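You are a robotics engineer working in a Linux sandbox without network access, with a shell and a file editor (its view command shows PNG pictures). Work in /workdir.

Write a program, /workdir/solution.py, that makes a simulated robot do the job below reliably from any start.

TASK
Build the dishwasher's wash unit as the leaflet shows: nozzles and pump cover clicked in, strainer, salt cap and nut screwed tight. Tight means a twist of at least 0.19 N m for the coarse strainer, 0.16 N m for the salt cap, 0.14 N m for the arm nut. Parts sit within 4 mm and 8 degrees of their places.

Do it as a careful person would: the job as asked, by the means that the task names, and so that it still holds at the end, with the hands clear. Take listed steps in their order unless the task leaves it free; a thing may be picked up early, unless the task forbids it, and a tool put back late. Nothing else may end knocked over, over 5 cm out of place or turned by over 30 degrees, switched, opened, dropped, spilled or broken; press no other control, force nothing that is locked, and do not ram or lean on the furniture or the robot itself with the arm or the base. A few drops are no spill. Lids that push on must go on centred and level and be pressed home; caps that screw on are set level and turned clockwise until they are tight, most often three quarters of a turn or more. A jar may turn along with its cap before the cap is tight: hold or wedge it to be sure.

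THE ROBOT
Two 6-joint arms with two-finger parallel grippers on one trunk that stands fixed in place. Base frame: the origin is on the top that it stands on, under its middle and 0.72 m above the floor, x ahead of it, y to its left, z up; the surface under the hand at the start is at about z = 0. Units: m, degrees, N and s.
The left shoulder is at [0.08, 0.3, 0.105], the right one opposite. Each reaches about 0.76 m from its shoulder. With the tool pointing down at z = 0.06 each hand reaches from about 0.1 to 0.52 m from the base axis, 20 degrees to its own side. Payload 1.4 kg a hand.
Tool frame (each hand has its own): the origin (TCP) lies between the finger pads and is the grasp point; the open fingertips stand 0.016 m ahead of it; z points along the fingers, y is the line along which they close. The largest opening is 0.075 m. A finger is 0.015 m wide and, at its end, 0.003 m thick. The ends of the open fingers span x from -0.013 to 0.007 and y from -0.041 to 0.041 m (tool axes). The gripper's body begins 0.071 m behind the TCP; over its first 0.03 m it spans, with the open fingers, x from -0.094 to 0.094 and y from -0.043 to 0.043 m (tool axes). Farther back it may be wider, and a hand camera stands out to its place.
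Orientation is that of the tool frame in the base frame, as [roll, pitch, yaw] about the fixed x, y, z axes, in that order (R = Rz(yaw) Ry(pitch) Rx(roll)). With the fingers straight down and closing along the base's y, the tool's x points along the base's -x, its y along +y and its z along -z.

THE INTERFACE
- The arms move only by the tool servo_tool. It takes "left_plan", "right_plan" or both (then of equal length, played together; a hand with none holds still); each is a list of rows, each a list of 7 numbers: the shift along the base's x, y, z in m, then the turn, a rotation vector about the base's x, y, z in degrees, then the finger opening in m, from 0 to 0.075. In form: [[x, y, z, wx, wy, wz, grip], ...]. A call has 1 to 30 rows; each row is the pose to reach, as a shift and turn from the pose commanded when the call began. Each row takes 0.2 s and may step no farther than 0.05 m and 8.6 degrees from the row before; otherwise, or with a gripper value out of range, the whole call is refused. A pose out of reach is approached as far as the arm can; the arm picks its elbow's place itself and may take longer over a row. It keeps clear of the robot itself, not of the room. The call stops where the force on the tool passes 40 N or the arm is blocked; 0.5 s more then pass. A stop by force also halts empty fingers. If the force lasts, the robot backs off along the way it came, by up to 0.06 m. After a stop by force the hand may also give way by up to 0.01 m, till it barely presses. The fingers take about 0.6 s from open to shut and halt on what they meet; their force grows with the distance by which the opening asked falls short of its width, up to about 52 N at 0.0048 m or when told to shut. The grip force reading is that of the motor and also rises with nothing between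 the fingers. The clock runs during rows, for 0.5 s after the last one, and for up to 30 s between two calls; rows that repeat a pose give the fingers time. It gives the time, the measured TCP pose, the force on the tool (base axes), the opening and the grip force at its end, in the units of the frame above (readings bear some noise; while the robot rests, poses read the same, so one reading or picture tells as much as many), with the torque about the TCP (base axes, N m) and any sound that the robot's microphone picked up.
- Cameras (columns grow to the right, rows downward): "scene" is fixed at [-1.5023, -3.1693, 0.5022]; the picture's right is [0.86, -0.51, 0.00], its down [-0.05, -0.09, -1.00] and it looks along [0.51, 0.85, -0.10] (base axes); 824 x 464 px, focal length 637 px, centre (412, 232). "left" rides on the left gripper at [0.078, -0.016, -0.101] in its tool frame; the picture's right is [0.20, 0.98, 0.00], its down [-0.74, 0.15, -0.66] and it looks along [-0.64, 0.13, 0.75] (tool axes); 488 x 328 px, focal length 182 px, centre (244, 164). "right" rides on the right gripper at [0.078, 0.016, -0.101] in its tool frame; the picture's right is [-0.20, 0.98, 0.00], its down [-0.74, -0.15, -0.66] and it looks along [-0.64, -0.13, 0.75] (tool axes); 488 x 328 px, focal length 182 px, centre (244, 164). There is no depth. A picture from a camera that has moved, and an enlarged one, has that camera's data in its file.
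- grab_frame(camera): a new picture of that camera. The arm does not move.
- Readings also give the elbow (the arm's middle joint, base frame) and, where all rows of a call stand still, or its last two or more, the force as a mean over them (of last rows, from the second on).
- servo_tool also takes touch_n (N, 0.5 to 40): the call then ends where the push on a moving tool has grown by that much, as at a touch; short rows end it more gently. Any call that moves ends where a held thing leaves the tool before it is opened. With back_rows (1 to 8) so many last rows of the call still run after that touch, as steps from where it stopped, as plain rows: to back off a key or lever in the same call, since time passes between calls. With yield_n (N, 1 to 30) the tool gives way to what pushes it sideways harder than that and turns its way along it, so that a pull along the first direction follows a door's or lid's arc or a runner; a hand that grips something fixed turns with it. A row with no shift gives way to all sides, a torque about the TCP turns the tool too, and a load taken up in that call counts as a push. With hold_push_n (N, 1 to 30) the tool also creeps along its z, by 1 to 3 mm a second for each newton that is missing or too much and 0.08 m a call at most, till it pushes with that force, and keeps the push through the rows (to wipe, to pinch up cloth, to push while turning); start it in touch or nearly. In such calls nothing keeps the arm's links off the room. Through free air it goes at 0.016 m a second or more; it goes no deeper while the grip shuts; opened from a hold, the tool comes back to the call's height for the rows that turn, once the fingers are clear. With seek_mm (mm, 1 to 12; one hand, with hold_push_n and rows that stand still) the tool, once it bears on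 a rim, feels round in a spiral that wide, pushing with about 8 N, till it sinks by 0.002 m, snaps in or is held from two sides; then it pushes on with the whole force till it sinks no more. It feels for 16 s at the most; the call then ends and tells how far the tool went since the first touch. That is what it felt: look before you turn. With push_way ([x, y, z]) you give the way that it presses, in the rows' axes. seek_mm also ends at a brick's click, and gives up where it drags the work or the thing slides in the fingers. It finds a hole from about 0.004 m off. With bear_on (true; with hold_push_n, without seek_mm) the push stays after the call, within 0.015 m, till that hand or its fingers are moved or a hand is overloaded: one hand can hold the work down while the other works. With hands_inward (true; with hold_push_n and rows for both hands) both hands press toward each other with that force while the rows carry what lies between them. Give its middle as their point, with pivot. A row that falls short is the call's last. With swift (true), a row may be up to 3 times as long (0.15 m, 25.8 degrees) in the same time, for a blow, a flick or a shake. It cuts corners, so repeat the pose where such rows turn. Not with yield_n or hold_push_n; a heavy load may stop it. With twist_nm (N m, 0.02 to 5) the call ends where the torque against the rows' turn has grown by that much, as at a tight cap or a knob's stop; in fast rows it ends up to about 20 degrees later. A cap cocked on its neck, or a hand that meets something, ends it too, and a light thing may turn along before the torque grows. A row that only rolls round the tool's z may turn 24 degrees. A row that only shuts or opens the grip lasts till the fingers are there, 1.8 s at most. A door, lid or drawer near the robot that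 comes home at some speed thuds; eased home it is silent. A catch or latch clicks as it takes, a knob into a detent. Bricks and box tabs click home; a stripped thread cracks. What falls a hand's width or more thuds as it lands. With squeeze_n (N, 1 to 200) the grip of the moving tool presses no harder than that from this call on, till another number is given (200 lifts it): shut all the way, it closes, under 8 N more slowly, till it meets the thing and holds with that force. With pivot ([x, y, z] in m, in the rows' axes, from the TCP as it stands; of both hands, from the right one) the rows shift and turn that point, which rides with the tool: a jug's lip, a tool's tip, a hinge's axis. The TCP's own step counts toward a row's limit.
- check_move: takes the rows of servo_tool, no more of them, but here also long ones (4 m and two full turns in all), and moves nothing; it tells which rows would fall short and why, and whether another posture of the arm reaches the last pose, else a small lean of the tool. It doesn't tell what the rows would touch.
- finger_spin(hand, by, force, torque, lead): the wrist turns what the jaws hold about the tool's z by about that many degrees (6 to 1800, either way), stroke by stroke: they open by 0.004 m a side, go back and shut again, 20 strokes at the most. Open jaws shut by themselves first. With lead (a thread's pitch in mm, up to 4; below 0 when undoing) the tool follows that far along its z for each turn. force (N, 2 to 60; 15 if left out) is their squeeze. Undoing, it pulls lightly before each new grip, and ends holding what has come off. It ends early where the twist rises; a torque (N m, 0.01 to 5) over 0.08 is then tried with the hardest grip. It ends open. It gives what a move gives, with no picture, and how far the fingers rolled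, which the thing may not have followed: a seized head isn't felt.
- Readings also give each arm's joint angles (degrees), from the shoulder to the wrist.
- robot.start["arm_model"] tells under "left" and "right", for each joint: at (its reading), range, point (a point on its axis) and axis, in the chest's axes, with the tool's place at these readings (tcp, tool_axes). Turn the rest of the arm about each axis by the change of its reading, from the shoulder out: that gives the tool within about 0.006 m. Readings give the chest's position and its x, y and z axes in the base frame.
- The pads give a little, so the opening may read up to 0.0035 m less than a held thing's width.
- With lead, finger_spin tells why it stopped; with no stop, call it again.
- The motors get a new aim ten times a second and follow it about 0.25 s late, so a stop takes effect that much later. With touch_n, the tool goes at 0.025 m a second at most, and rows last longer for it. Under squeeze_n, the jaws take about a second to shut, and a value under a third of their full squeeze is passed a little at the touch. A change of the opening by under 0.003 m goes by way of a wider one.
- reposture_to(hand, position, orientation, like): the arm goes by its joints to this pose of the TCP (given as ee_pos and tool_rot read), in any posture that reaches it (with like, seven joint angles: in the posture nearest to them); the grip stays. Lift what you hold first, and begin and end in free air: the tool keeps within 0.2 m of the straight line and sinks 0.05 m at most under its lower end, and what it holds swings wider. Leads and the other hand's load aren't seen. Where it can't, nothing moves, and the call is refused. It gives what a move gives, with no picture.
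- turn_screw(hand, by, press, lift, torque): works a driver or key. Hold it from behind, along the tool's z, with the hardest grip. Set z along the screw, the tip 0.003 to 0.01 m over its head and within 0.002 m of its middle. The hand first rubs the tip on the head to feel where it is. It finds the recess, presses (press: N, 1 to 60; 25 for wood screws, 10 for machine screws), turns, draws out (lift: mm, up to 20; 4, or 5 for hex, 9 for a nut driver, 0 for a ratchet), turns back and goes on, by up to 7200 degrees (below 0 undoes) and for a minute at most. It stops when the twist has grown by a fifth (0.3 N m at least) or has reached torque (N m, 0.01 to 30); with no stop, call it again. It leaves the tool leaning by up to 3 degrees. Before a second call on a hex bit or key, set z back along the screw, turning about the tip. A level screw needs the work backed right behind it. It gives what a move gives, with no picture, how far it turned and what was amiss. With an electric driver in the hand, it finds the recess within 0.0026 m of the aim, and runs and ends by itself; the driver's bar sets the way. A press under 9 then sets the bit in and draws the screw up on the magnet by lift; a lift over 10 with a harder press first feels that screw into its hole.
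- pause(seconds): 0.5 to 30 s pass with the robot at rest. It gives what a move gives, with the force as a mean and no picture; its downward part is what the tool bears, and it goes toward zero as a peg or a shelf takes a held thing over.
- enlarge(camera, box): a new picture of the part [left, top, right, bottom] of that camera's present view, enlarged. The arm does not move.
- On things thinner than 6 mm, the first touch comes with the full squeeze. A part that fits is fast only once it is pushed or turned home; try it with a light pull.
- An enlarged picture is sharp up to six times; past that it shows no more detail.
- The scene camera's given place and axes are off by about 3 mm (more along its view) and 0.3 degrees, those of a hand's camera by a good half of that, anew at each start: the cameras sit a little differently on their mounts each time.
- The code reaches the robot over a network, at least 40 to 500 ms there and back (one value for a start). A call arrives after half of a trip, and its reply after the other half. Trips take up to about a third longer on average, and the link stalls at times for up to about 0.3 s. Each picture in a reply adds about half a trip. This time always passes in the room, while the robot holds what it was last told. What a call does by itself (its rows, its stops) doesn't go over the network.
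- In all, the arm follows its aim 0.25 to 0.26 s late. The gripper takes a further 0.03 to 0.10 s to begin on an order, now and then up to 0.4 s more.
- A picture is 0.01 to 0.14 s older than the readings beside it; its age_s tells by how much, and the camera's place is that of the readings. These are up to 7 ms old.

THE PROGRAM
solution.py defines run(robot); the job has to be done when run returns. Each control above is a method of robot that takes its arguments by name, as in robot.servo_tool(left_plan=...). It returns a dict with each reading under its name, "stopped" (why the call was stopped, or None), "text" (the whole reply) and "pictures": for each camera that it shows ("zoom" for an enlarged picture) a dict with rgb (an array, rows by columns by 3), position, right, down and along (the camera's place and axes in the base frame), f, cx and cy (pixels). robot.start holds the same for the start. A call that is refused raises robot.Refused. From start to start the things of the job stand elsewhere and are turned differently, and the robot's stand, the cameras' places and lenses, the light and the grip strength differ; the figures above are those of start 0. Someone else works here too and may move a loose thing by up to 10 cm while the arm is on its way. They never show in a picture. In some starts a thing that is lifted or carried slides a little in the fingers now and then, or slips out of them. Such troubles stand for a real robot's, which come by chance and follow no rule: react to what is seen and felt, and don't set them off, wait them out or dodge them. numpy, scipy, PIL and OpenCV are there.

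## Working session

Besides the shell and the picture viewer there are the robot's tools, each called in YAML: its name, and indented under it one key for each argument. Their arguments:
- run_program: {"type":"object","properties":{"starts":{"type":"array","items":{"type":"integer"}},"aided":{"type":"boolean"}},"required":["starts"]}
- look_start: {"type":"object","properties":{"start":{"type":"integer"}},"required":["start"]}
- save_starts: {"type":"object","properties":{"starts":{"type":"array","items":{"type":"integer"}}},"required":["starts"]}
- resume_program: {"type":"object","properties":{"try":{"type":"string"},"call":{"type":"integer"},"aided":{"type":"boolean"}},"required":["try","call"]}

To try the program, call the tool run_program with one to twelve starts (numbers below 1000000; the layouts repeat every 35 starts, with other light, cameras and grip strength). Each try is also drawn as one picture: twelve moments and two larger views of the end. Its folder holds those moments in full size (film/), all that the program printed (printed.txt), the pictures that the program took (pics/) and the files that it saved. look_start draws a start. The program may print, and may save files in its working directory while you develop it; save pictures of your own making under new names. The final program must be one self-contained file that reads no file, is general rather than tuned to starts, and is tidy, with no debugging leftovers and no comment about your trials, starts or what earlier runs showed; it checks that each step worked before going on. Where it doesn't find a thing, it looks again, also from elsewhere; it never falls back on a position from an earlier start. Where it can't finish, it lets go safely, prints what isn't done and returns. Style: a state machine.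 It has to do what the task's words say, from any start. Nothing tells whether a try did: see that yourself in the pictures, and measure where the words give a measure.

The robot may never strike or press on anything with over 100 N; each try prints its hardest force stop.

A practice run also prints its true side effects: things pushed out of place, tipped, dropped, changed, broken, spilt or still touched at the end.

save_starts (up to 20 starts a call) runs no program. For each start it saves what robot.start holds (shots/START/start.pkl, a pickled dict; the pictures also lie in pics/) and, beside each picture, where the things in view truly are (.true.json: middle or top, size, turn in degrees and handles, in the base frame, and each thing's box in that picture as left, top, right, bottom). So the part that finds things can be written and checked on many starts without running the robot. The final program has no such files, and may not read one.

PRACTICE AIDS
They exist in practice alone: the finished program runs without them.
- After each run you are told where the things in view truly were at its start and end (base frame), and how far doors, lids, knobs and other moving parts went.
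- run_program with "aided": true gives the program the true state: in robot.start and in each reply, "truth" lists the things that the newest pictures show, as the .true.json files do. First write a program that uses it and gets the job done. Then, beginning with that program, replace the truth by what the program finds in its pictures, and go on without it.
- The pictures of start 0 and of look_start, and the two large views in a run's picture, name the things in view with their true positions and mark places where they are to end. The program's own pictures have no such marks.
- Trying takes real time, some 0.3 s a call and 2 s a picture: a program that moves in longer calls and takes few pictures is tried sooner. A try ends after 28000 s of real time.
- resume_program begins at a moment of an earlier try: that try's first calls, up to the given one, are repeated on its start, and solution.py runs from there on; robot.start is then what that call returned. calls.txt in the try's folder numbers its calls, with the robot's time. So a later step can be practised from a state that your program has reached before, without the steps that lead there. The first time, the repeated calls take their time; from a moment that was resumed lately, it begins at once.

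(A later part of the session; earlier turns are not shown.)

```bash
cd /workdir && W=170 dev/lg 046_start82 1010 1200 '\| *[0-9]+ press' | head -90; W=200 dev/lg 046_start82 600 900 | grep -E "plan|turning|arm |carry" | head -30
```

```text
1019|1239  # servo_tool  left hand out of reach, approached as far as the arm can: row 3 (row 3: the arm would meet the robot's body; short by 0.005 m and 1.0 degrees)
1020|1240  # servo_tool  left hand out of reach, approached as far as the arm can: row 2 (row 2: the arm would meet the robot's body; short by 0.005 m and 1.0 degrees)
1021|1241  # servo_tool  left hand out of reach, approached as far as the arm can: row 2 (row 2: the arm would meet the robot's body; short by 0.006 m and 1.0 degrees)
1022|1242  # servo_tool  left hand out of reach, approached as far as the arm can: row 1 (row 1: the arm would meet the robot's body; short by 0.003 m and 1.0 degrees)
1023|1244  # servo_tool  left hand out of reach, approached as far as the arm can: row 9 (row 9: the arm would meet the other arm; short by 0.005 m and 1.0 degrees)
1023|1244 unclicked [ -3.9 -29.5] 140.85 F 0.90 tips 15.5 probe 5
1024|1245  # servo_tool  left hand out of reach, approached as far as the arm can: row 1 (row 1: the arm would meet the other arm; short by 0.007 m and 1.0 degrees)
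1024|1245 BACK OFF drive nozzle 6 140.36 0.30
1024|1245 == CARRY
1025|1245 not allowed 6 left hand would fall short: row 1, 2, 3, 4, 5, 6 (row 1: the arm would meet the other arm; short by 0.027 m and 7.0 degrees; no clear posture reac
1026|1245 not allowed 4 left hand would fall short: row 1 (row 1: the arm would meet the other arm; short by 0.017 m and 4.0 degrees; another posture of the arm reaches t
1026|1245 carry cost 11.0 heading 30.00 7.50
1027|1246  # servo_tool  left hand out of reach, approached as far as the arm can: row 1 (row 1: the arm would meet the other arm; short by 0.017 m and 4.0 degrees)
1027|1246 arrived off [ -4.9 -24.8  19.6] [-0.3, -0.2, 1.1]
1027|1246 == LINE_UP
1028|1247   settle [-3.4 -0.3  1.7] strain 0.0
1030|1247 seat 0.82 [ 0.1 -0.3 -1.1] yaw 306.5
1031|1247 held 0.73 0.75 [ 0.   0.   0.   0.1  0.1 -0. ]
1034|1248 seat 0.91 [-0.2 -0.5 -0.7] yaw 306.4
1035|1248 held 0.73 0.75 [-0.4 -0.1  0.1  0.   0.1  0. ]
1035|1248 sight [-36.4 -78.5 -50.1]
1035|1248 == INSERT
1037|1251   settle [1.8 1.3 2. ] strain 3.3
1038|1252   settle [-0.6  0.3  1.7] strain 0.5
1039|1253   settle [-1.   0.2  1.9] strain -0.1
1039|1253 near [-1.1  0. ] 110.77 F -1.30
1040|1254 lower 100.30 [-0.4 -1.8] 101.62 F 1.90 
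1040|1254 == PRESS
1051|1269  # servo_tool  left hand out of reach, approached as far as the arm can: row 2 (row 2: the arm would meet the robot's body; short by 0.005 m and 1.0 degrees)
1052|1270  # servo_tool  left hand out of reach, approached as far as the arm can: row 2 (row 2: the arm would meet the robot's body; short by 0.006 m and 1.0 degrees)
1053|1271  # servo_tool  left hand out of reach, approached as far as the arm can: row 2 (row 2: the arm would meet the robot's body; short by 0.006 m and 1.0 degrees)
1054|1272  # servo_tool  left hand out of reach, approached as far as the arm can: row 2 (row 2: the arm would meet the robot's body; short by 0.005 m and 1.0 degrees)
1055|1274  # servo_tool  left hand out of reach, approached as far as the arm can: row 7 (row 7: the arm would meet the other arm; short by 0.004 m and 1.0 degrees)
1055|1274 unclicked [ -2.3 -10.2] 108.22 F -0.70 tips 15.4 probe 6
1056|1275  # servo_tool  left hand out of reach, approached as far as the arm can: row 1 (row 1: the arm would meet the other arm; short by 0.007 m and 1.0 degrees)
1056|1275 BACK OFF drive nozzle 7 109.20 -0.30
1057|1276  # servo_tool  left hand out of reach, approached as far as the arm can: row 1 (row 1: the arm would meet the other arm; short by 0.01 m and 0.0 degrees)
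1057|1276 == RELEASE
1058|1277  # servo_tool  left hand out of reach, approached as far as the arm can: row 1 (row 1: the arm would meet the other arm; short by 0.014 m and 3.0 degrees)
1059|1278 == CHECK
1061|1278 seat 0.74 [-0.8 -1.4 -0.8] yaw 312.0
1062|1278 check drive nozzle 0.23 [ 0.5  0.  -1.7] tilt 0.8 
1062|1278 TROUBLE check failed drive nozzle 0.23 [ 0.5  0.  -1.7] 0.80
1062|1278 == NEXT
1062|1278 == LOCATE
1063|1280  # servo_tool  left hand out of reach, approached as far as the arm can: row 1 (row 1: the arm would meet the other arm; short by 0.02 m and 4.0 degrees)
1063|1280 arrived off [  7.3 -73.1  -1.6] [0.5, -3.9, 1.2]
1067|1284  # servo_tool  left hand out of reach, approached as far as the arm can: row 1 (row 1: the arm would meet the other arm; short by 0.021 m and 1.0 degrees)
1067|1284 arrived off [-4.2 17.  16.3] [-0.7, 0.9, -2.2]
1068|1284 inspect drive nozzle [ 251.4 -321.3   15. ] drive nozzle 0.00 [ 251.4 -321.3   26. ] 0.00
1069|1285  # servo_tool  left hand out of reach, approached as far as the arm can: row 1 (row 1: the arm would meet the other arm; short by 0.025 m and 2.0 degrees)
1069|1285 arrived off [-4.2 17.  16.4] [-0.5, 1.8, -0.4]
1070|1285 inspect drive nozzle [ 141.5 -424.7   15. ] drive nozzle 0.43 [ 144.1 -418.7   15.1] 89.88
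1070|1285 == NEXT
1070|1285 == PLAN
1070|1285 plan drive nozzle right cost 46.3 lean -40 hole 162 rest [100. -68.   0.] at [ 144.  -418.    15.5]
1070|1285 == TURN_ARM
1070|1285 turning right 0.38 312.03 349.53 7
1073|1297 arm 0.96 311.98
1075|1299 close [-0.2 -0.4 -0.7] F 0.60
1079|1306 == NEXT
1079|1306 == PLAN
1079|1306 plan drive nozzle right cost 35.8 lean -40 hole 162 rest [100. -68.   0.] at [ 144.  -418.    15.5]
1079|1306 == APPROACH
1080|1306 not allowed 10 right hand would fall short: row 9, 10 (row 9: the arm would meet the robot's body; short by 0.008 m and 0.0 degrees; no clear posture reaches th
1083|1317 recheck 0.00 [ 0.4  3.7 -0.7] tilt 89 
1083|1317 TROUBLE the drive nozzle is not where it was 0.00
1083|1317 == NEXT
1083|1317 == LOCATE
1088|1325 inspect drive nozzle [ 230.  -664.2   15. ] drive nozzle 0.00 [ 230.  -664.2   26. ] 0.00
1089|1325 inspect drive nozzle [ 170.2 -666.8   15. ] drive nozzle 0.00 [ 170.2 -666.8   26. ] 0.00
1093|1334 inspect drive nozzle [ 230.  -664.2   15. ] drive nozzle 0.00 [ 230.  -664.2   26. ] 0.00
1094|1334 inspect drive nozzle [ 170.2 -666.8   15. ] drive nozzle 0.00 [ 170.2 -666.8   26. ] 0.00
1098|1339 inspect drive nozzle [ 230.  -664.2   15. ] drive nozzle 0.00 [ 230.  -664.2   26. ] 0.00
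1099|1339 inspect drive nozzle [ 170.2 -666.8   15. ] drive nozzle 0.00 [ 170.2 -666.8   26. ] 0.00
1099|1339 == NEXT
1099|1339 == SURVEY
1124|1368 inspect drive nozzle [ 323.6 -658.8   15. ] drive nozzle 0.00 [ 323.6 -658.8   26. ] 0.00
1125|1368 inspect drive nozzle [ 290.3 -663.    15. ] drive nozzle 0.00 [ 290.3 -663.    26. ] 0.00
1126|1368 inspect drive nozzle [ 349.8 -662.5   15. ] drive nozzle 0.00 [ 349.8 -662.5   26. ] 0.00
1127|1368 inspect drive nozzle [ 271.7 -662.6   15. ] drive nozzle 0.00 [ 271.7 -662.6   26. ] 0.00
1129|1372 inspect drive nozzle [ 253.1 -418.    15. ] drive nozzle 0.00 [ 253.1 -418.    26. ] 0.00
1131|1375 inspect drive nozzle [ 323.6 -658.8   15. ] drive nozzle 0.00 [ 323.6 -658.8   26. ] 0.00
1131|1375 == RUMMAGE
1161|1426 inspect drive nozzle [ 260.2 -666.3   15. ] drive nozzle 0.00 [ 260.2 -666.3   26. ] 0.00
1163|1430 inspect drive nozzle [ 260.2 -666.3   15. ] drive nozzle 0.00 [ 260.2 -666.3   26. ] 0.00
1165|1437 inspect drive nozzle [ 260.2 -666.3   15. ] drive nozzle 0.00 [ 260.2 -666.3   26. ] 0.00
1168|1447 inspect drive nozzle [ 260.2 -666.3   15. ] drive nozzle 0.00 [ 260.2 -666.3   26. ] 0.00
1171|1454 inspect drive nozzle [ 260.2 -666.3   15. ] drive nozzle 0.00 [ 260.2 -666.3   26. ] 0.00
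1173|1460 inspect drive nozzle [ 260.2 -666.3   15. ] drive nozzle 0.00 [ 260.2 -666.3   26. ] 0.00
605|777 carry cost 0.7 heading 82.50 0.00
665|842 carry cost 0.8 heading 217.50 7.50
699|882 plan spray nozzle right cost 1.3 lean -20 hole -48 rest None at [ 449.  -360.4   11.1]
710|893 carry cost 1.0 heading 180.00 7.50
728|909 plan spray nozzle right cost 0.6 lean 10 hole -86 rest None at [ 382.  -378.    11.1]
740|922 carry cost 0.5 heading 300.00 75.00
771|948 plan spray nozzle right cost 25.8 lean -55 hole -124 rest [134.3  54.8   7.5] at [ 432.3 -521.9    7.6]
790|978 plan spray nozzle left cost 16.2 lean 90 hole -124 rest [336.6 166.5  15.5] at [130.7  46.4   7.9]
790|978 turning left 4.88 164.56 292.06 15
793|993 arm 0.92 164.57
802|1006 turning right 0.39 263.76 292.06 5
805|1013 arm 0.97 264.69
813|1023 plan spray nozzle right cost 10.2 lean -45 hole -124 rest None at [130.7  46.4   7.9]
828|1039 carry cost 8.6 heading 75.00 7.50
848|1064 plan drive nozzle right cost 0.6 lean 15 hole -162 rest None at [ 329.3 -335.5   19. ]
858|1075 carry cost 0.7 heading 187.50 52.50
```

```bash
cd /workdir && cat src/f_hand.py src/i_grasps.py
```

```text
# ---------------------------------------------------------------- the hands

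CLEAR_SIGHT = unit(np.array([0, -.49, 1]))  # in the camera's frame, away from the fingers
SAFE_HEIGHT = 165.


class Trouble(Exception):
    """A step did not go as meant."""


class Astray(Trouble):
    """The plate is not where it was."""


class OutOfReach(Trouble):
    """The robot would not let an arm take a pose."""


class Link:
    """The robot, its newest readings and whether it has heard a click that no pop has undone."""

    def __init__(self, robot):
        self.robot, self.readings, self.clicked = robot, robot.start, False
        self.calls, self.pictures, self.truth = 0, [], {}  #dbg

    def call(self, name, **arguments):
        try:
            reply = getattr(self.robot, name)(**arguments)
        except self.robot.Refused as refusal:
            raise Trouble(f'{name} was refused: {refusal}')
        if 'left_ee_pos' in reply:
            self.readings = reply
        for sound in re.findall(r'snap|click|pop', ' '.join(re.findall(r'heard:.*', reply['text']))):
            self.clicked = sound != 'pop'
        watch(self, name, arguments, reply)  #dbg
        return reply


class Hand:
    def __init__(self, name, link, calibration):
        self.name, self.link, self.calibration = name, link, calibration
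        self.jaws = FULL_OPENING
        self.load, self.held = None, None
        self.wood = USUAL_WOOD
        self.ordered = self.read_pose  # the soft arm stands off this pose by what pushes on it
        self.setbacks = []  # tool poses at which something went wrong

    def reading(self, what):
        return self.link.readings[f'{self.name}_{what}']

    @property
    def read_pose(self):
        R = Rotation.from_euler('xyz', self.reading('tool_rot'), degrees=True).as_matrix()
        return pose(1e3 * np.array(self.reading('ee_pos')), R)

    @property
    def q(self):
        return solve(pose(-BASE[self.name]) @ self.read_pose)

    @property
    def tool(self):
        return self.calibration.tool(self.name, self.q)

    @property
    def opening(self):
        return 1e3 * self.reading('opening')

    @property
    def push(self):
        """The upward force on the tool."""
        return self.link.readings.get(f'{self.name}_mean force', self.reading('wrist_force'))[2]

    @property
    def carried(self):
        """The pose of what it holds."""
        return self.tool @ self.held

    @property
    def dropped(self):
        return self.load is not None and self.opening < self.load.kind.width / 2

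    def mind_load(self):
        if self.dropped:
            raise Trouble(f'the {self.load.kind.name} slipped out')

    def grips(self, kind):
        return self.jaws == 0 and -5 < self.opening - kind.width < 2.5

    def balls(self, opening=None):
        if self.load is None:
            return hand_balls(self.name, self.opening if opening is None else opening)
        return np.vstack([hand_balls(self.name, self.load.kind.width), load_balls(self.load.kind, self.held)])

    def as_read(self, poses):
        q = self.calibration.joints(self.name, np.array(poses))
        if np.isnan(q).any():
            raise Trouble('a pose is out of reach')
        return pose(BASE[self.name]) @ chain(q)[2]

    def rows(self, poses, origin, opening):
        shifts, turns = (poses[:, :3, 3] - origin[:3, 3]) / 1e3, turn_of(poses[:, :3, :3] @ origin[:3, :3].T)
        for before, vector in zip(turns, turns[1:]):
            if norm(vector - before) > 180:
                vector -= 360 * unit(vector)
        return {self.name + '_plan': np.c_[shifts, turns, np.full(len(poses), opening / 1e3)].tolist()}

    def follow(self, poses, step=46., hold=0, slackly=False, **options):
        """Runs through tool poses in rows no longer than step; whether a stop that was asked for ended it.

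        It starts from where the tool is and so keeps up any push; slackly, from where the tool was sent.
        """
        origin = self.ordered if slackly else self.read_pose
        path, turn_step = [origin], 17 if options.get('swift') else 8.2
        for T in self.as_read(poses):
            last = path[-1]
            count = max(norm(T[:3, 3] - last[:3, 3]) / step, norm(turn_of(T[:3, :3] @ last[:3, :3].T)) / turn_step)
            path += list(between(last, T, max(1, int(np.ceil(count)))))
        path, stopped = np.array(path[1:] + path[-1:] * hold), None
        while len(path) and not stopped:
            reply = self.link.call('servo_tool', **self.rows(path[:30], origin, self.jaws), **options)
            stopped, end, path = reply['stopped'], path[:30][-1], path[30:]
            turned = turn(turn_of(end[:3, :3] @ origin[:3, :3].T @ self.ordered[:3, :3]))
            self.ordered, origin = pose((self.ordered + end - origin)[:3, 3], turned), end
            if stopped or max(map(float, re.findall(r'short by ([\d.]+) m', reply['text'])), default=0) > .012:
                self.ordered = origin = self.read_pose
                if not stopped and len(path):
                    stopped = 'stopped short of a pose that the arm cannot take'
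            strained(self)  #dbg
        if stopped and 'left the tool' in stopped:
            self.link.call('pause', seconds=1)
        self.mind_load()
        if stopped and 'amount asked' not in stopped:
            raise Trouble(f'the {self.name} hand was {stopped}')
        return bool(stopped)

    def settle(self, T, across=.7, along=1.4, tries=3):
        """Nudges the free tool till it stands within these distances of T, or is plainly held up."""
        for _ in range(tries):
            way, strain = (T - self.tool)[:3, 3], (self.ordered - self.read_pose)[:3, 3]
            if (norm(way[:2]) > across or abs(way[2]) > along) and strain @ unit(way) < 9:
                self.follow([T])
                log('  settle', (self.tool - T)[:3, 3], 'strain %.1f' % (strain @ unit(way)))  #dbg

    def relax(self, T=None):
        """Takes back all push, and rests at T or where it is."""
        self.follow([self.tool if T is None else T], step=15, hold=1, slackly=True)

    def shut(self, squeeze):
        self.jaws = 0
        self.follow([self.tool], squeeze_n=squeeze)

    def open(self, opening):
        self.jaws, self.load = opening, None
        self.relax()

    def allowed(self, poses, opening):
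        """Whether the robot would let the arm take these poses, coming from where it is."""
        way = self.sweep(self.tool, poses[0])
        way = np.concatenate([way[::len(way) // 20 + 2], poses])
        text = self.link.call('check_move', **self.rows(self.as_read(way), self.ordered, opening))['text']
        short = re.search(r'fall short:([^(]*)', text)
        if short: log('not allowed', len(way), text[:200])  #dbg
        return not short or max(map(int, re.findall(r'\d+', short[1])), default=0) <= len(way) - len(poses)

    def snap(self, point=None, size=None):
        """A picture; with a point, an enlarged one that spans `size` round it."""
        if point is None:
            reply = self.link.call('grab_frame', camera=self.name)
        else:
            Q = place(inv(self.calibration.camera(self.name, self.q)), point)
            depth = max(Q[2], 1)
            span = np.clip(size * FOCAL * norm(Q) / depth ** 2, 55, FRAME[1]) * FRAME / FRAME[1]
            corner = np.clip(FRAME / 2 + FOCAL * Q[:2] / depth - span / 2, 0, FRAME - span)
            reply = self.link.call('enlarge', camera=self.name, box=np.r_[corner, corner + span].astype(int).tolist())
        self.mind_load()
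        picture = Picture(next(iter(reply['pictures'].values())), self.name, self.opening, self.calibration)
        if point is None:
            self.wood = wood_shade(picture, self.wood)
        picture.wood = self.wood
        keep(self.link, picture)  #dbg
        return picture

    def lookout(self, inward, radius, z, roll=0):
        """The steepest tool pose at a radius and height; the arm's swing and the hand's roll count toward the other."""
        side = -1 if self.name == 'left' else 1
        point = BASE[self.name] + rot(2, side * inward) @ [radius, 0, z]
        poses = aimed(self.name, point, np.arange(4, 60, 2.), side * roll)
        return poses[np.argmax(slack(self.calibration.joints(self.name, poses)) > 4)]

    def watching(self, point, distance, elevation, yaw):
        """A tool pose, over everything on the table, that shows a point well; None if there is none."""
        R = rot(2, yaw) @ aimed(self.name, point, np.arange(-30, 80, 2.))[:, :3, :3]
        sight = R @ MOUNT[self.name][:3, :3] @ CLEAR_SIGHT
        poses = pose(point - distance * sight - R @ MOUNT[self.name][:3, 3], R)
        fit = (slack(self.calibration.joints(self.name, poses)) > 3) & (poses[:, 2, 3] > SAFE_HEIGHT)
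        fit &= norm((poses[:, :3, 3] - BASE[self.name])[:, :2]) > 150
        return poses[fit][abs(angle(-sight[fit], UP) + elevation - 90).argmin()] if fit.any() else None

    def raised(self, T, z, radius=0):
        """T taken up to a height and out to a radius, leaning outward as far as the reach needs."""
        offset = (T[:3, 3] - BASE[self.name]) * [1, 1, 0]
        way = unit(offset) * max(0, radius - norm(offset)) + UP * max(0, z - T[2, 3])
        leans = np.arange(0, 60, 3.)[:, None] * np.cross(unit(offset), UP)
        poses = pose(T[:3, 3] + way, turn(leans) @ T[:3, :3])
        free = slack(self.calibration.joints(self.name, poses))
        return poses[np.argmax(free >= 3)] if way.any() and free.max() >= 3 else T

    def sweep(self, A, B):
        """Poses from A to B with all joints turning evenly, about a row apart."""
        qa, qb = self.calibration.joints(self.name, np.array([A, B]))
        if np.isnan(qa + qb).any():
            raise Trouble('a pose is out of reach')
        fine = self.calibration.tool(self.name, np.linspace(qa, qb, 80))
        steps = twist_of(inv(fine[:-1]) @ fine[1:])
        rows = np.r_[0, np.cumsum(np.maximum(norm(steps[:, :3]) / 42, norm(steps[:, 3:]) / 7.6))]
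        t = np.interp(np.linspace(0, rows[-1], int(rows[-1]) + 2)[1:], rows, np.linspace(0, 1, 80))
        return self.calibration.tool(self.name, qa + t[:, None] * (qb - qa))

    def route(self, goal, room, opening=None):
        """The best way to a pose and by how much it is worse than its ends: up, across and down again.

        Where no such way is good, its corners are shifted about at random for a better one.
        """
        start, balls = self.tool, self.balls(opening)
        ends = room.cost(self.name, np.array([start, goal]), balls, -10).max()

        def rated(A, B):
            try:
                path = ([] if A is start else [A]) + list(self.sweep(A, B)) + ([] if B is goal else [goal])
            except Trouble:
                return UNFIT, A, B, [goal]
            counts = [max(3, int(norm((P - Q)[:3, 3]) / 14)) for P, Q in zip([start, *path], path)]
            dense = np.concatenate([between(P, Q, n) for P, Q, n in zip([start, *path], path, counts)])
            away = np.minimum(norm(dense[:, :3, 3] - start[:3, 3]), norm(dense[:, :3, 3] - goal[:3, 3])) // 25
            costs = [room.cost(self.name, dense[away.clip(0, 2) == k], balls + [0, 0, 0, 5 * k, 0], -10)
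                     for k in range(3)]
            return np.concatenate(costs).max() - ends + len(dense) / 60, A, B, path

        heights = [0] + [z for z in range(70, 260, 30) if z > min(start[2, 3], goal[2, 3])]
        close = min(norm((T[:3, 3] - BASE[self.name])[:2]) for T in (start, goal)) < 220
        best = min((rated(self.raised(start, z, radius), self.raised(goal, z, radius))
                    for z in heights for radius in (0, 180, 250)[:1 + 2 * close]), key=lambda option: option[0])
        rng = np.random.default_rng(0)
        for trial in range(150):
            if best[0] < 4 + trial / 25:
                break
            corners, k = list(best[1:3]), trial % 2
            base = (start, goal)[k] if rng.random() < .3 else corners[k]
            shift = rng.normal(size=6) * [40, 40, 40, 14, 14, 14] * rng.uniform(.3, 1.5)
            corners[k] = pose(base[:3, 3] + shift[:3], turn(shift[3:]) @ base[:3, :3])
            best = min(best, rated(*corners), key=lambda option: option[0])
        return best[0], best[3]

    def travel(self, goal, room, opening=None):
        cost, path = self.route(goal, room, opening)
        if cost > 6: log('travel', self.name, 'cost %.1f' % cost, 'top %.0f' % max(T[2, 3] for T in path))  #dbg
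        if opening is not None:
            self.jaws = opening
        self.follow(path, hold=1, slackly=True)
        if norm((goal - self.tool)[:3, 3]) > 6:
            log('arrived off', (self.tool - goal)[:3, 3], self.reading('wrist_force'))  #dbg
            if norm(np.array(self.reading('wrist_force'))) > 8:
                self.relax()
                raise Trouble(f'the {self.name} hand met something on its way')
            self.ordered = self.read_pose


# ---------------------------------------------------------------- the choice of grasps

TIP, FINGER_WAY = np.array([2.5, 0, 16]), np.array([-.37, 0, -.93])
STEP = 7.5
HEADINGS = np.arange(0, 360, STEP)
LEANS = np.r_[-180:-60:STEP, -60:60:5., 60:180:STEP]
HOVER, OVER_MOUTH = 30., 13.
REGRASP, TURNING, HOPELESS = 4., 2.5, 60.  # costs


@dataclass
class Plan:
    cost: float
    part: Part
    hand: Hand
    grips: np.ndarray
    onward: np.ndarray  # cost of the rest of the way, by grip
    hole: float
    rest: np.ndarray  # where it is put down to be grasped anew, if it cannot go to its seat at once
    grip: np.ndarray


def grips(kind, leans=LEANS):
    """Tool poses in a part's frame, by their lean from its axis; it may be grasped from any heading with each."""
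    if kind.width < 1.5 * kind.radius:  # held by a knob, the fingers have to clear the flange under it
        leans = leans[(leans >= -60) & (leans < 100)]
    R = rot(1, -leans) @ DOWN
    heights = np.interp(abs(leans), [42, 48, 60, 120], np.broadcast_to(kind.grip_at, 3)[[0, 1, 1, 2]])
    depths = kind.depth * np.interp(abs(leans), [20, 50, 90, 130], [1, .6, 1.1, .6])
    return pose(heights[:, None] * UP - (R @ (TIP + depths[:, None] * FINGER_WAY)[..., None])[..., 0], R)


def arm_grips(offsets):
    return np.concatenate([pose([x, 0, 0]) @ grips(WASH_ARM, LEANS[abs(LEANS) < 50]) for x in offsets])


def spun(T, headings=HEADINGS):
    return T @ pose(R=rot(2, headings))


def flipped(kind, T):
    return T @ about(kind.middle, rot(0, 180))


def sides(kind, T):
    """The poses that a part at T might as well be said to have."""
    if kind is WASH_ARM:
        return spun(T, np.array([0, 180]))
    ends = [T, flipped(kind, T)] if kind.two_ended and abs(T[2, 2]) < .6 else [T]
    return np.concatenate([spun(end, HEADINGS + bearing(end[2, :2])) for end in ends])


def hovering(T):
    """The pose from which the open hand slides down to T."""
    y = T[..., :3, 1]
    return pose(HOVER * unit(UP - y * y[..., 2:])) @ T


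def longest_run(good):
    """The first and last of the longest unbroken range of HEADINGS that are good."""
    count = np.arange(2 * len(good))
    runs = (count - np.maximum.accumulate(np.where(np.tile(good, 2), -1, count))).clip(None, len(good))
    return STEP * (runs.argmax() - runs.max() + 1), STEP * runs.argmax()


def stroke_range(costs):
    return longest_run(costs < costs.min() + 2)


class Planner:
    def __init__(self, bench):
        self.bench = bench

    def working(self, hand, room, kind, poses, above, elevation, balls=None):
        """Cost of the open hand at poses and above them, where its camera should look down steeply enough."""
        balls = hand_balls(hand.name, kind.gape) if balls is None else balls
        costs, steep = np.full(poses.shape[:-2], UNFIT), poses[..., 2, 2] < -.45
        costs[steep] = room.cost(hand.name, poses[steep], balls)
        fair = costs < HOPELESS
        sight = place(above[fair], MOUNT[hand.name][:3, 3]) - place(poses[fair], TIP)
        costs[fair] += room.cost(hand.name, above[fair], balls) + (
            (angle(sight, UP) + elevation - 90).clip(0) / 12) ** 2
        return costs

    def picking(self, hand, part, T, options):
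        """Tool poses and their costs for a part at T, by grip and side."""
        kind, room = part.kind, self.bench.room(hand, part)
        poses, middle = sides(kind, T) @ options[:, None], place(T, kind.middle)
        sunk = np.clip(self.bench.floor(middle) + kind.rise(T[:3, 2]) - middle[2], 0, 3) * (kind is not WASH_ARM)
        grounded = pose(sunk * UP) @ poses
        costs = self.working(hand, room, kind, grounded, hovering(grounded), 30)
        eyes = place(hovering(poses[costs < HOPELESS]), MOUNT[hand.name][:3, 3])
        costs[costs < HOPELESS] += room.screening(eyes, middle, kind.size)
        return poses, costs

    def seating(self, hand, part, seat, options, headings=HEADINGS):
        """Cost of bringing a part home, by grip and heading."""
        kind, room = part.kind, self.bench.room(hand, part)
        placed = spun(pose(UP * kind.drop) @ seat, headings)
        poses = placed @ options[:, None]
        above = pose(UP * (kind.mouth + OVER_MOUTH - kind.home - kind.drop)) @ poses
        costs = self.working(hand, room, kind, poses, above, 35)
        leans = angle(options[:, :3, 2], -UP)[:, None]
        costs += (leans / 32) ** 2 + (leans / 34) ** 6 if kind in HOLES else (leans / 45) ** 2
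        if kind is WASH_ARM:
            yaws = bearing(placed[:, :3, 0]) - bearing(self.bench.calibration.plate()[:, 0])
            costs += self.arm_crowding(yaws) + abs(wrap(yaws, 180)) / 90 + abs(place(options, TIP)[:, :1]) / 10
            costs += sum(self.overhang(yaws, other) / 5 for other in self.bench.loose if other.kind in (WASHER, NUT))
        return costs

    def arm_crowding(self, yaws):
        """Cost of the wash arm on the spindle at these yaws, by its nearness to the robot."""
        balls = load_balls(WASH_ARM, pose(UP * WASH_ARM.home))
        points = place(spun(self.bench.calibration.plate(), yaws), balls[:, :3])
        return tightness(distances(points, blocks(np.eye(4), ROBOT_BLOCKS)).min((1, 2)) - balls[0, 3], 10)

    def overhang(self, yaws, part):
        """Cost of the wash arm on the spindle at these yaws, by how it keeps a hand from a loose part."""
        x, y, _ = place(inv(spun(self.bench.calibration.plate(), yaws)), part.middle).T
        return 10 * (1 - np.hypot((abs(x) - 170).clip(0), y) / 105).clip(0) ** 2

    def seat_table(self, part, hole, options):
        """Least cost of seating a part, by hand and grip."""
        costs = np.array([self.seating(hand, part, self.bench.seat(part.kind, hole), options)
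                          for hand in self.bench.hands])
        if part.kind.torque:
            return np.apply_along_axis(lambda row: row.min() + 90 / (20 + np.ptp(stroke_range(row))), 2, costs)
        return costs.min(2)

    def rest_table(self, part, T, options):
        return np.array([self.picking(hand, part, T, options)[1].min(1) for hand in self.bench.hands])

    def spots(self, part, hands, count):
        """Free and level places that these hands reach well."""
        grid, rows = MAP[::4, ::4].reshape(-1, 3), self.bench.obstacles((part,))
        apart, flat = sideways(grid, rows) - part.kind.size / 2, rows[:, 7] < 10
        clear = apart[:, ~flat].min(1)
        level = ((apart[:, flat] > 10) | (apart[:, flat] < -10 - part.kind.size)).all(1)
        radii = np.array([norm(grid - BASE[hand.name]) for hand in hands])
        costs = (((radii - 320).clip(0) / 100) ** 2 + ((240 - radii).clip(0) / 50) ** 2).sum(0)
        costs += 3 * (1 - clear / 90).clip(0) ** 2
        costs[~level | (clear < 15) | (self.bench.room(hands[0]).outside(grid) > -50)] = UNFIT
        chosen = []
        while len(chosen) < count and costs.min() < UNFIT:
            spot = grid[costs.argmin()]
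            chosen.append(spot + UP * self.bench.floor(spot))
            costs[norm(grid - spot) < 60] = UNFIT
        return chosen

    def plan(self, kind):
        """The cheapest start toward the next seat for a part of this kind."""
        hands = self.bench.hands
        options = arm_grips((0, 18, -18)) if kind is WASH_ARM else grips(kind)
        parts, holes = [part for part in self.bench.loose if part.kind is kind], self.bench.free_holes(kind)
        for part in list(parts):
            begun = self.bench.hole_under(kind, part.pose)
            parts, holes = (parts, holes) if begun is None else ([part], [begun])
        tables = [(self.rest_table(part, part.pose, options), part) for part in parts]
        here, part = min(tables, key=lambda entry: entry[0].min())
        tables = [(self.seat_table(part, hole, options), hole) for hole in holes]
        seat, hole = min(tables, key=lambda entry: min((here + entry[0]).min(), entry[0].min() + REGRASP + 2))
        first, last = (hands[table.min(1).argmin()] for table in (here, seat))
        rests, tables, onward, via = [], [], seat, seat[None]
        for extra in self.rests(part, first, last) if kind is not WASH_ARM else ():
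            if (here + onward).min() < here.min() + seat.min() + REGRASP * (1 + bool(rests)) + 1 + 2 * bool(rests):
                break
            extra = [T for T in extra if norm((T - part.pose)[:3, 3]) > 30 or angle(T[:3, 2], part.pose[:3, 2]) > 25]
            rests += extra
            tables += [self.rest_table(part, T, options) for T in extra]
            for _ in range(3 * bool(rests)):
                via = np.array([seat] + [table + (table + onward).min() + REGRASP for table in tables])
                onward = via.min(0)
        way, hand, grip = np.unravel_index((here + via).argmin(), via.shape)
        rest = rests[way - 1] if way else None
        return Plan((here + via).min(), part, hands[hand], options, via[way, hand], hole, rest, options[grip])

    def rests(self, part, first, last):
        """Poses to put a part down in: upright between the hands; near the first one, also lying; as it lies now."""
        yield [pose(spot) for spot in self.spots(part, [first, last], 4)]
        spots, kind, tilt = self.spots(part, [first], 2), part.kind, angle(part.pose[:3, 2], UP)

        def lying(tilt, step):
            return [pose(spot + UP * kind.rise(R[:, 2]), R) @ pose(-kind.middle) for spot in spots
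                    for R in rot(2, bearing(spot - BASE[first.name]) + np.arange(0, 360, step)) @ rot(1, tilt)]

        yield [pose(spot) for spot in spots + self.spots(part, [last], 2)] + lying(kind.lies, 45)
        if tilt > kind.lies + 15:
            yield lying(tilt, 45 if tilt < 165 else 360)

    def any_rest(self, hand):
        """The pose in which a hand can best put down what it holds."""
        part, grip = hand.load, inv(hand.held)[None]
        groups = self.rests(part, hand, hand) if part.kind is not WASH_ARM else ()
        rests = [part.pose] + [T for group in groups for T in group]
        return min(rests, key=lambda T: self.picking(hand, part, T, grip)[1].min() + 3 * (T[2, 2] < .9))

    def free_yaws(self):
        """The yaws to which the wash arm can be spun without meeting the robot."""
        yaws = self.bench.arm_yaw + np.arange(-180, 181, STEP)
        costs, middle = self.arm_crowding(yaws), len(yaws) // 2
        free = costs < max(.5, costs[middle] + .01)
        return yaws[middle - free[middle::-1].cumprod().sum() + 1:middle + free[middle:].cumprod().sum()]

    def hole_costs(self, hand, kind, yaws):
        """Cost of bringing a hand to each free hole for a nozzle, by the wash arm's yaw."""
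        bench, options = self.bench, grips(kind, np.arange(-10, 41, 12.5))
        holes = pose([(hole, 0, kind.mouth + OVER_MOUTH) for hole in bench.free_holes(kind)])
        poses = spun((spun(bench.calibration.plate(), yaws)[:, None] @ holes)[:, :, None], HEADINGS[::4])
        poses = poses[:, :, None] @ options[:, None]
        costs = bench.room(hand, WASH_ARM, *HOLES).cost(hand.name, poses, hand_balls(hand.name, kind.gape))
        return (2 * costs + (angle(poses[..., :3, 2], -UP) / 30) ** 2).min((2, 3)).clip(None, REGRASP + 3)

    def better_yaw(self, plan):
        """A yaw of the fitted wash arm that makes a part much easier to fetch and to seat, or None."""
        kind, yaws = plan.part.kind, self.free_yaws()
        if self.bench.hole_under(kind, plan.part.pose) is not None:
            return None
        turns = abs(yaws - self.bench.arm_yaw)
        costs = self.overhang(yaws, plan.part)[:, None]
        if kind in HOLES:
            costs = costs + self.hole_costs(plan.hand, kind, yaws)
        others = sum(self.overhang(yaws, part) for part in self.bench.loose) / 5
        best = (costs.mean(1) + others + turns / 180).argmin()
        return yaws[best] if costs[best].min() + TURNING < costs[turns.argmin()].min() else None

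    def turning(self, yaw):
        """The hand and tool poses that spin the wash arm toward a yaw, as far as one grasp can."""
        bench, choices = self.bench, []
        yaws = np.linspace(bench.arm_yaw, yaw, int(abs(yaw - bench.arm_yaw) / STEP) + 2)
        options = arm_grips((0, 67, -67, 105, -105, 143, -143))
        options = np.concatenate(spun(pose(UP * (WASH_ARM.home + 2)), np.array([0, 180]))[:, None] @ options)
        poses = spun(bench.calibration.plate(), yaws) @ options[:, None]
        for hand in bench.hands:
            costs = self.working(hand, bench.room(hand, WASH_ARM, *HOLES), WASH_ARM, poses, hovering(poses), 30)
            totals = np.maximum.accumulate(costs, 1) + abs(yaws - yaw) / 20 + TURNING * (yaws != yaw)
            totals = totals[:, 1:] + ((angle(options[:, :3, 2], -UP) / 45) ** 2)[:, None]
            grip, end = np.unravel_index(totals.argmin(), totals.shape)
            choices.append((totals.min(), hand, poses[grip, :end + 2]))
        return min(choices, key=lambda choice: choice[0])

    def screwing(self, part):
        """The hand, grip and range of headings for the longest strokes on a part that sits on its thread."""
        options, choices = grips(part.kind, LEANS[abs(LEANS) < 50]), []
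        for hand in self.bench.hands:
            poses = spun(pose(part.pose[:3, 3])) @ options[:, None]
            low = pose(UP * (part.kind.home - part.pose[2, 3])) @ poses
            costs = self.working(hand, self.bench.room(hand, part), part.kind, low, pose(UP * 5) @ poses, 0)
            for grip, row in zip(options, costs):
                last, first = stroke_range(row)
                spare = max(0, first - last - 165) / 2
                cost = row.min() + 400 / (5 + min(first - last, 165)) + (angle(grip[:3, 2], -UP) / 25) ** 2
                choices.append((cost, hand, grip, first - spare, last + spare))
        return min(choices, key=lambda choice: choice[0])
```

```bash
cd /workdir && cat src/e_plan.py src/b_arm.py; ls runs/046_start82; cat dev/v.py | head -40
```

```text
# ---------------------------------------------------------------- room to move

FULL_OPENING = 75.
ROBOT_BLOCKS = [(0, 0, 0, 0, 56, 0, 85), (-15, 0, 0, 0, 30, 0, 700)]
ROBOT_BLOCKS += [(x, y, *row) for x, y, _ in BASE.values()
                 for row in ((42, 106, 0, 0, 36), (0, 0, 68, 62, 122), (0, 0, 50, 0, 165))]
UNFIT = 1e3


def hand_balls(hand, opening):
    """The hand as balls in the tool's frame: x, y, z, radius and the clearance wanted."""
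    balls = []
    for z in 16, 11, 4, -5, -15, -25, -35, -45, -53:
        back = np.interp(z, [-51, -45, -33, 16], [-94, -72, -52, -2.5])
        thickness = np.interp(z, [-55, -15, 16], [24, 6.5, 2.5])
        wanted = np.interp(z, [-45, -10, 16], [12, 6, 3.5])
        balls += [(x, side * (opening / 2 + y), z, 0, wanted) for side in (1, -1)
                  for x in np.linspace(back, 7.5, int((7.5 - back) / 13) + 2) for y in (0, thickness)]
    balls += [(x, y, -75, 11, 12) for x in np.linspace(-88, -1, 7) for y in np.linspace(-39, 39, 6)]
    balls += [(-44, 0, z, 32, 14) for z in (-105, -135, -165)]
    y = MOUNT[hand][1, 3]
    balls += [(85, y, -109, 19, 14)] + [(x, y * x / 85, -117, 10, 14) for x in np.linspace(-10, 65, 6)]
    return np.array(balls)


def load_balls(kind, held):
    """A held part as balls in the tool's frame."""
    if kind is WASH_ARM:
        points, radius = [(x, y, 7) for x in np.linspace(-173, 173, 25) for y in (-11, 11) if abs(x) > 40], 7
    else:
        radius = min(kind.radius, kind.height / 2, 8)
        ring = rot(2, np.arange(0, 360, 36.)) @ [kind.radius - radius, 0, 0]
        points = np.vstack([ring + UP * z for z in (radius, kind.height - radius)])
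    return np.c_[place(held, points), np.tile([radius, 10], (len(points), 1))]


def sideways(points, rows):
    """From points (..., 3) to the obstacles' outlines, below zero inside; the obstacles make the last axis."""
    points, rows = points[..., None].astype(np.float32), rows.astype(np.float32).T
    x, y, c, s = points[..., 0, :] - rows[0], points[..., 1, :] - rows[1], np.cos(rows[2] * RAD), np.sin(rows[2] * RAD)
    u, v = abs(c * x + s * y) - rows[3], abs(c * y - s * x) - rows[4]
    return np.hypot(u.clip(0), v.clip(0)) + np.maximum(u, v).clip(None, 0) - rows[5]


def distances(points, rows):
    side, z = sideways(points, rows), points[..., 2:]
    height = np.float32(np.maximum(z - rows[:, 7], np.where(rows[:, 6] > 30, rows[:, 6], -99) - z))
    return np.hypot(side.clip(0), height.clip(0)) + np.maximum(side, height).clip(None, 0)


def from_segment(points, a, b):
    way = (b - a)[..., None, :]
    off = points - a[..., None, :]
    return norm(off - ((off * way).sum(-1) / (way * way).sum(-1)).clip(0, 1)[..., None] * way)


def tightness(clear, wanted):
    """Cost of a clearance: nothing beyond twice what is wanted, steep past the touch."""
    share = clear / wanted
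    return .1 * (2 - share).clip(0) + wanted * (1 - share).clip(0) ** 2 + 4 * (-clear).clip(0)


def shunning(poses, T):
    """Cost of being near a pose at which something went wrong."""
    apart = (poses - T)[..., :3, :]
    return 5 * np.exp(-(norm(apart[..., 3]) / 50) ** 2 - (apart[..., :3] ** 2).sum((-2, -1)) / .5)


class Room:
    """The obstacles as now known. Past the patch of table that the kit covers, nothing is known."""

    def __init__(self, calibration, obstacles, patch, setbacks=()):
        self.calibration, self.obstacles, self.setbacks = calibration, obstacles, setbacks
        self.fence = ConvexHull(patch).equations

    def outside(self, points):
        return (points[..., :2] @ self.fence[:, :2].T + self.fence[:, 2]).max(-1)

    def cost(self, hand, poses, balls, spare=1):
        """How bad each tool pose is, by joint limits, clearances and reaching into the unknown."""
        shape, poses = poses.shape[:-2], poses.reshape(-1, 4, 4)
        q = self.calibration.joints(hand, poses)
        free = slack(q)
        costs = np.where(free > spare, 3 * (1 - free / 12).clip(0) ** 2 + .3 * (1 - free / 40).clip(0), UNFIT)
        costs += (spare > 0) * ((50 - np.nan_to_num(q[:, 2])).clip(0) / 10) ** 2  # a straight arm moves unevenly
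        fit = np.flatnonzero(costs < UNFIT)
        for k in np.array_split(fit, len(fit) // 100 + 1) if len(fit) else ():
            costs[k] += self.crowding(hand, poses[k], q[k], balls)
        costs += sum(shunning(poses, T) for T in self.setbacks)
        return costs.clip(None, UNFIT).reshape(shape)

    def screening(self, eyes, point, size):
        """Cost of looking from each eye at a thing of some size, by the obstacles in the way."""
        rows = self.obstacles[(sideways(point, self.obstacles) < 160) & (self.obstacles[:, 7] > point[2] + 5)]
        t = np.linspace(.2, .9, 8)
        clear = distances(point + t[:, None] * (eyes - point)[:, None], rows).min(-1, initial=99)
        return 4 * (1 - (clear / ((1 - t) * size / 2 + 4)).min(1)).clip(0, 2)

    def crowding(self, hand, poses, q, balls):
        joints, link, _ = chain(q + self.calibration.joint_error(hand, q))
        joints = place(self.calibration.stand(hand), joints)
        shoulder, elbow, wrist, roll = np.moveaxis(joints, 1, 0)
        points = place(poses, balls[:, :3])
        cost = tightness(from_segment(points, shoulder, elbow) - balls[:, 3] - 44, 14).max(1)
        arm = np.stack([wrist, roll, roll + 72 * link[:, :, 2], (elbow + 3 * wrist) / 4], 1)
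        points = np.concatenate([points, arm], 1)
        radii, wanted = np.r_[balls[:, 3], [36] * 4], np.r_[balls[:, 4], [20] * 4]
        cost += tightness(points[..., 2] - radii, wanted).max(1)
        reach = norm(points[..., :2] - poses[:, None, :2, 3]).max() + 30
        near = self.obstacles[sideways(poses[:, :3, 3], self.obstacles).min(0) < reach + 30]
        low = points[..., 2].min(0) - radii < near[:, 7, None] + 2 * wanted
        for row, k in zip(near, low):
            if k.any():
                cost += tightness(distances(points[:, k], row[None])[..., 0] - radii[k], wanted[k]).max(1)
        height = points[..., 2] - radii
        beyond = self.outside(points) + radii - np.interp(height, [0, 125, 170, 300], [25, 30, 80, 130])
        return cost + (beyond.max(1).clip(0) / 25) ** 2


# ---------------------------------------------------------------- arm kinematics

BASE = {'left': np.array([60., 300., 0.]), 'right': np.array([60., -300., 0.])}
MOUNT = {'left': pose([78, -16, -100.3], turn([-34.35, -27.95, 74.70])),
         'right': pose([78, 16, -100.3], turn([-29.52, -36.24, 96.83]))}
DOWN = np.diag([-1., 1., -1.])
JOINT_LOW = np.array([-140, -88, 26, -88, -88, -118])
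JOINT_HIGH = np.array([140, 118, 175, 88, 88, 118])
SHOULDER, UPPER_ARM = np.array([20., 0, 105]), np.array([0., 0, 264])
FOREARM, WRIST, GRIPPER = np.array([245., 0, 60]), np.array([74., 0, 0]), np.array([44., 0, 166.4])


def chain(q):
    """Joint points, the wrist link's axes and the tool pose, from the arm's own base."""
    waist, fore = rot(2, q[..., 0]), q[..., 1] + q[..., 2] - 90
    link = waist @ rot(1, fore + q[..., 3])
    steps = [waist @ SHOULDER, waist @ rot(1, q[..., 1]) @ UPPER_ARM, waist @ rot(1, fore) @ FOREARM, link @ WRIST]
    points = np.cumsum(np.stack(steps, -2), -2)
    R = link @ rot(2, q[..., 4]) @ rot(0, q[..., 5]) @ rot(1, 90)
    return points, link, pose(points[..., 3, :] + R @ GRIPPER, R)


def solve(T):
    """Joint angles for a tool pose given from the arm's own base; NaN where out of reach."""
    R = T[..., :3, :3]
    wrist = T[..., :3, 3] - R @ GRIPPER
    waist = bearing(wrist)
    L = rot(2, -waist) @ R
    pitch = np.arctan2(-L[..., 2, 2], L[..., 0, 2])
    side = np.arcsin(np.clip(L[..., 1, 2], -1, 1)) / RAD
    r = norm(wrist[..., :2]) - SHOULDER[0] - WRIST[0] * np.cos(pitch)
    z = wrist[..., 2] - SHOULDER[2] + WRIST[0] * np.sin(pitch)
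    a, b, d = norm(UPPER_ARM), norm(FOREARM), np.hypot(r, z)
    d = np.where(d < a + b + 1, np.minimum(d, a + b - 1e-3), d)
    with np.errstate(invalid='ignore'):
        upper = 90 - (np.arctan2(z, r) + np.arccos((a * a + d * d - b * b) / (2 * a * d))) / RAD
        elbow = 180 - (np.arccos((a * a + b * b - d * d) / (2 * a * b)) - np.arctan2(FOREARM[2], FOREARM[0])) / RAD
    M = np.swapaxes(rot(1, pitch / RAD) @ rot(2, side), -1, -2) @ L
    roll = np.arctan2(M[..., 1, 0], -M[..., 2, 0]) / RAD
    return np.stack([waist, upper, elbow, pitch / RAD - upper - elbow + 90, side, roll], -1)


def slack(q):
    """Degrees left to the nearest joint limit."""
    return np.nan_to_num(np.minimum(q - JOINT_LOW, JOINT_HIGH - q).min(-1), nan=-99)


def weight_torques(q):
    points, link, T = chain(q)
    hand = points[..., 3:, :] + 60 * T[..., None, :3, 2]
    middles = np.concatenate([(points[..., :-1, :] + points[..., 1:, :]) / 2, hand], -2)
    weights = 9.81e-3 * np.array([1.4, 1., .5, .9])
    torques = np.zeros(q.shape)
    for j in range(4):
        lever = weights[j:] @ (middles[..., j:, :] - points[..., j:j + 1, :])
        axis = link[..., :, 2 if j == 3 else 1]
        torques[..., j + 1] = lever[..., 0] * axis[..., 1] - lever[..., 1] * axis[..., 0]
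    return torques


def aimed(hand, point, lean=0., yaw=0.):
    """Tool pose at a point: fingers down, leaning away from the arm's base."""
    return pose(point, rot(2, bearing(point - BASE[hand])) @ rot(1, -lean) @ rot(2, yaw) @ DOWN)


class Calibration:
    """Kalman filter over the sump plate's place and over what parts each arm from its readings:
    joint offsets, flex under weight, joint gains, the stand and the camera's mount."""
    MEAN = np.r_[[0] * 6, 0, .1, .1, .35, .4, 0, [0] * 18]
    SPREAD = np.r_[.7, 1, 1.7, 2.3, 1.7, 1.5, 0, .05, .1, .25, .4, 0, [1] * 6,
                   7, 4, 2, .5, .8, .1, 1.2, 1.2, 1.2, .12, .12, .12]
    OWN = {'left': slice(0, 30), 'right': slice(30, 60)}

    def __init__(self):
        self.x = np.r_[self.MEAN, self.MEAN, 0, 0, 0]
        self.P = np.diag(np.r_[self.SPREAD, self.SPREAD, 1, 1, 1] ** 2)

    def own(self, hand, x):
        return (self.x if x is None else x)[..., self.OWN[hand]]

    def joint_error(self, hand, q, x=None):
        y = self.own(hand, x)
        return y[..., :6] + y[..., 6:12] * weight_torques(q) + y[..., 12:18] * (q - [0, 10, 80, 70, 0, 0]) / 100

    def stand(self, hand, x=None):
        return pose(BASE[hand]) @ twist(self.own(hand, x)[..., 18:24])

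    def tool(self, hand, q, x=None):
        """Where the tool truly is when the joints read q."""
        return self.stand(hand, x) @ chain(q + self.joint_error(hand, q, x))[2]

    def mount(self, hand, x=None):
        return MOUNT[hand] @ twist(self.own(hand, x)[..., 24:])

    def camera(self, hand, q, x=None):
        return self.tool(hand, q, x) @ self.mount(hand, x)

    def joints(self, hand, T):
        """What the joints read when the tool truly is at T."""
        q = true = solve(inv(self.stand(hand)) @ T)
        for _ in range(2):
            q = true - self.joint_error(hand, q)
        return q

    def plate(self, x=None):
        x = self.x if x is None else x
        return pose(x[..., 60:] * [1, 1, 0], rot(2, x[..., 62]))

    def put_plate(self, T, spread):
        self.x[60:] = T[0, 3], T[1, 3], bearing(T[:, 0])
        self.P[60:], self.P[:, 60:] = 0, 0
        self.P[60:, 60:] = np.diag(np.square(spread))

    def jolt_plate(self, spread):
        self.P[60:, 60:] += np.diag(np.square(spread))

    def linear(self, f):
        values = f(self.x + 1e-4 * np.eye(64, 63))
        return values[-1], (values[:-1] - values[-1]).T / 1e-4

    def spread(self, hand, q, T=None):
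        """Covariance of the twist, about itself, by which a thing at T (or the plate) may seem off."""
        def view(x):
            return inv(self.camera(hand, q, x)) @ (self.plate(x) if T is None else T)
        J = self.linear(lambda x: twist_of(inv(view(self.x)) @ view(x)))[1]
        return J @ self.P @ J.T

    def saw_plate(self, hand, q, seen, blur=1.):
        """Takes in the plate's pose as seen from a hand's camera; a plate that is far from its place has been moved."""
        def miss(x):
            return twist_of(inv(self.plate(x)) @ self.camera(hand, q, x) @ seen)

        noise = np.diag(np.square([.7] * 3 + [.17] * 3)) * blur ** 2
        r, J = self.linear(miss)
        if r @ np.linalg.solve(J @ self.P @ J.T + noise, r) > 70:
            log('plate moved', r)  #dbg
            self.put_plate(self.camera(hand, q) @ seen, (40, 40, 10))
        x0 = self.x
        for _ in range(2):
            r, J = self.linear(miss)
            K = self.P @ J.T @ np.linalg.inv(J @ self.P @ J.T + noise)
            self.x = x0 - K @ (r + J @ (x0 - self.x))
        self.P = self.P - K @ J @ self.P


calls.txt
film
film.png
log.txt
pics
pics.pkl
printed.txt
solution.py
states.pkl
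# usage: v.py RUN out cols idx [scale]  (idx over pictures; prefix c for call numbers range a:b)
import sys,glob,pickle,cv2,numpy as np;sys.path.insert(0,'/workdir/dev')
from mos import mosaic
P=pickle.load(open('/workdir/runs/'+sys.argv[1]+'/pics.pkl','rb'));a=sys.argv[4]
if a[0]=='c': C=set(eval('list(np.r_[%s])'%a[1:]));idx=[i for i,p in enumerate(P) if p['call'] in C]
else: idx=eval('list(np.r_[%s])'%a.replace('N',str(len(P))))
ims=[]
for i in idx:
    im=cv2.imdecode(P[i]['png'],1)
    if 'raw' not in sys.argv:
      for U,col in zip(P[i].get('drawn',[])[::-1][:3],((0,255,0),(255,0,255),(0,255,255))):
        for u in U: cv2.circle(im,(int(u[0]*16),int(u[1]*16)),10,col,-1,cv2.LINE_AA,4)
    ims.append(im)
print(len(P),len(ims));mosaic(ims,int(sys.argv[3]),'/workdir/pics/'+sys.argv[2]+'.png',scale=float(sys.argv[5]) if len(sys.argv)>5 else 1,labels=['%d c%d'%(i,P[i]['call']) for i in idx])
```

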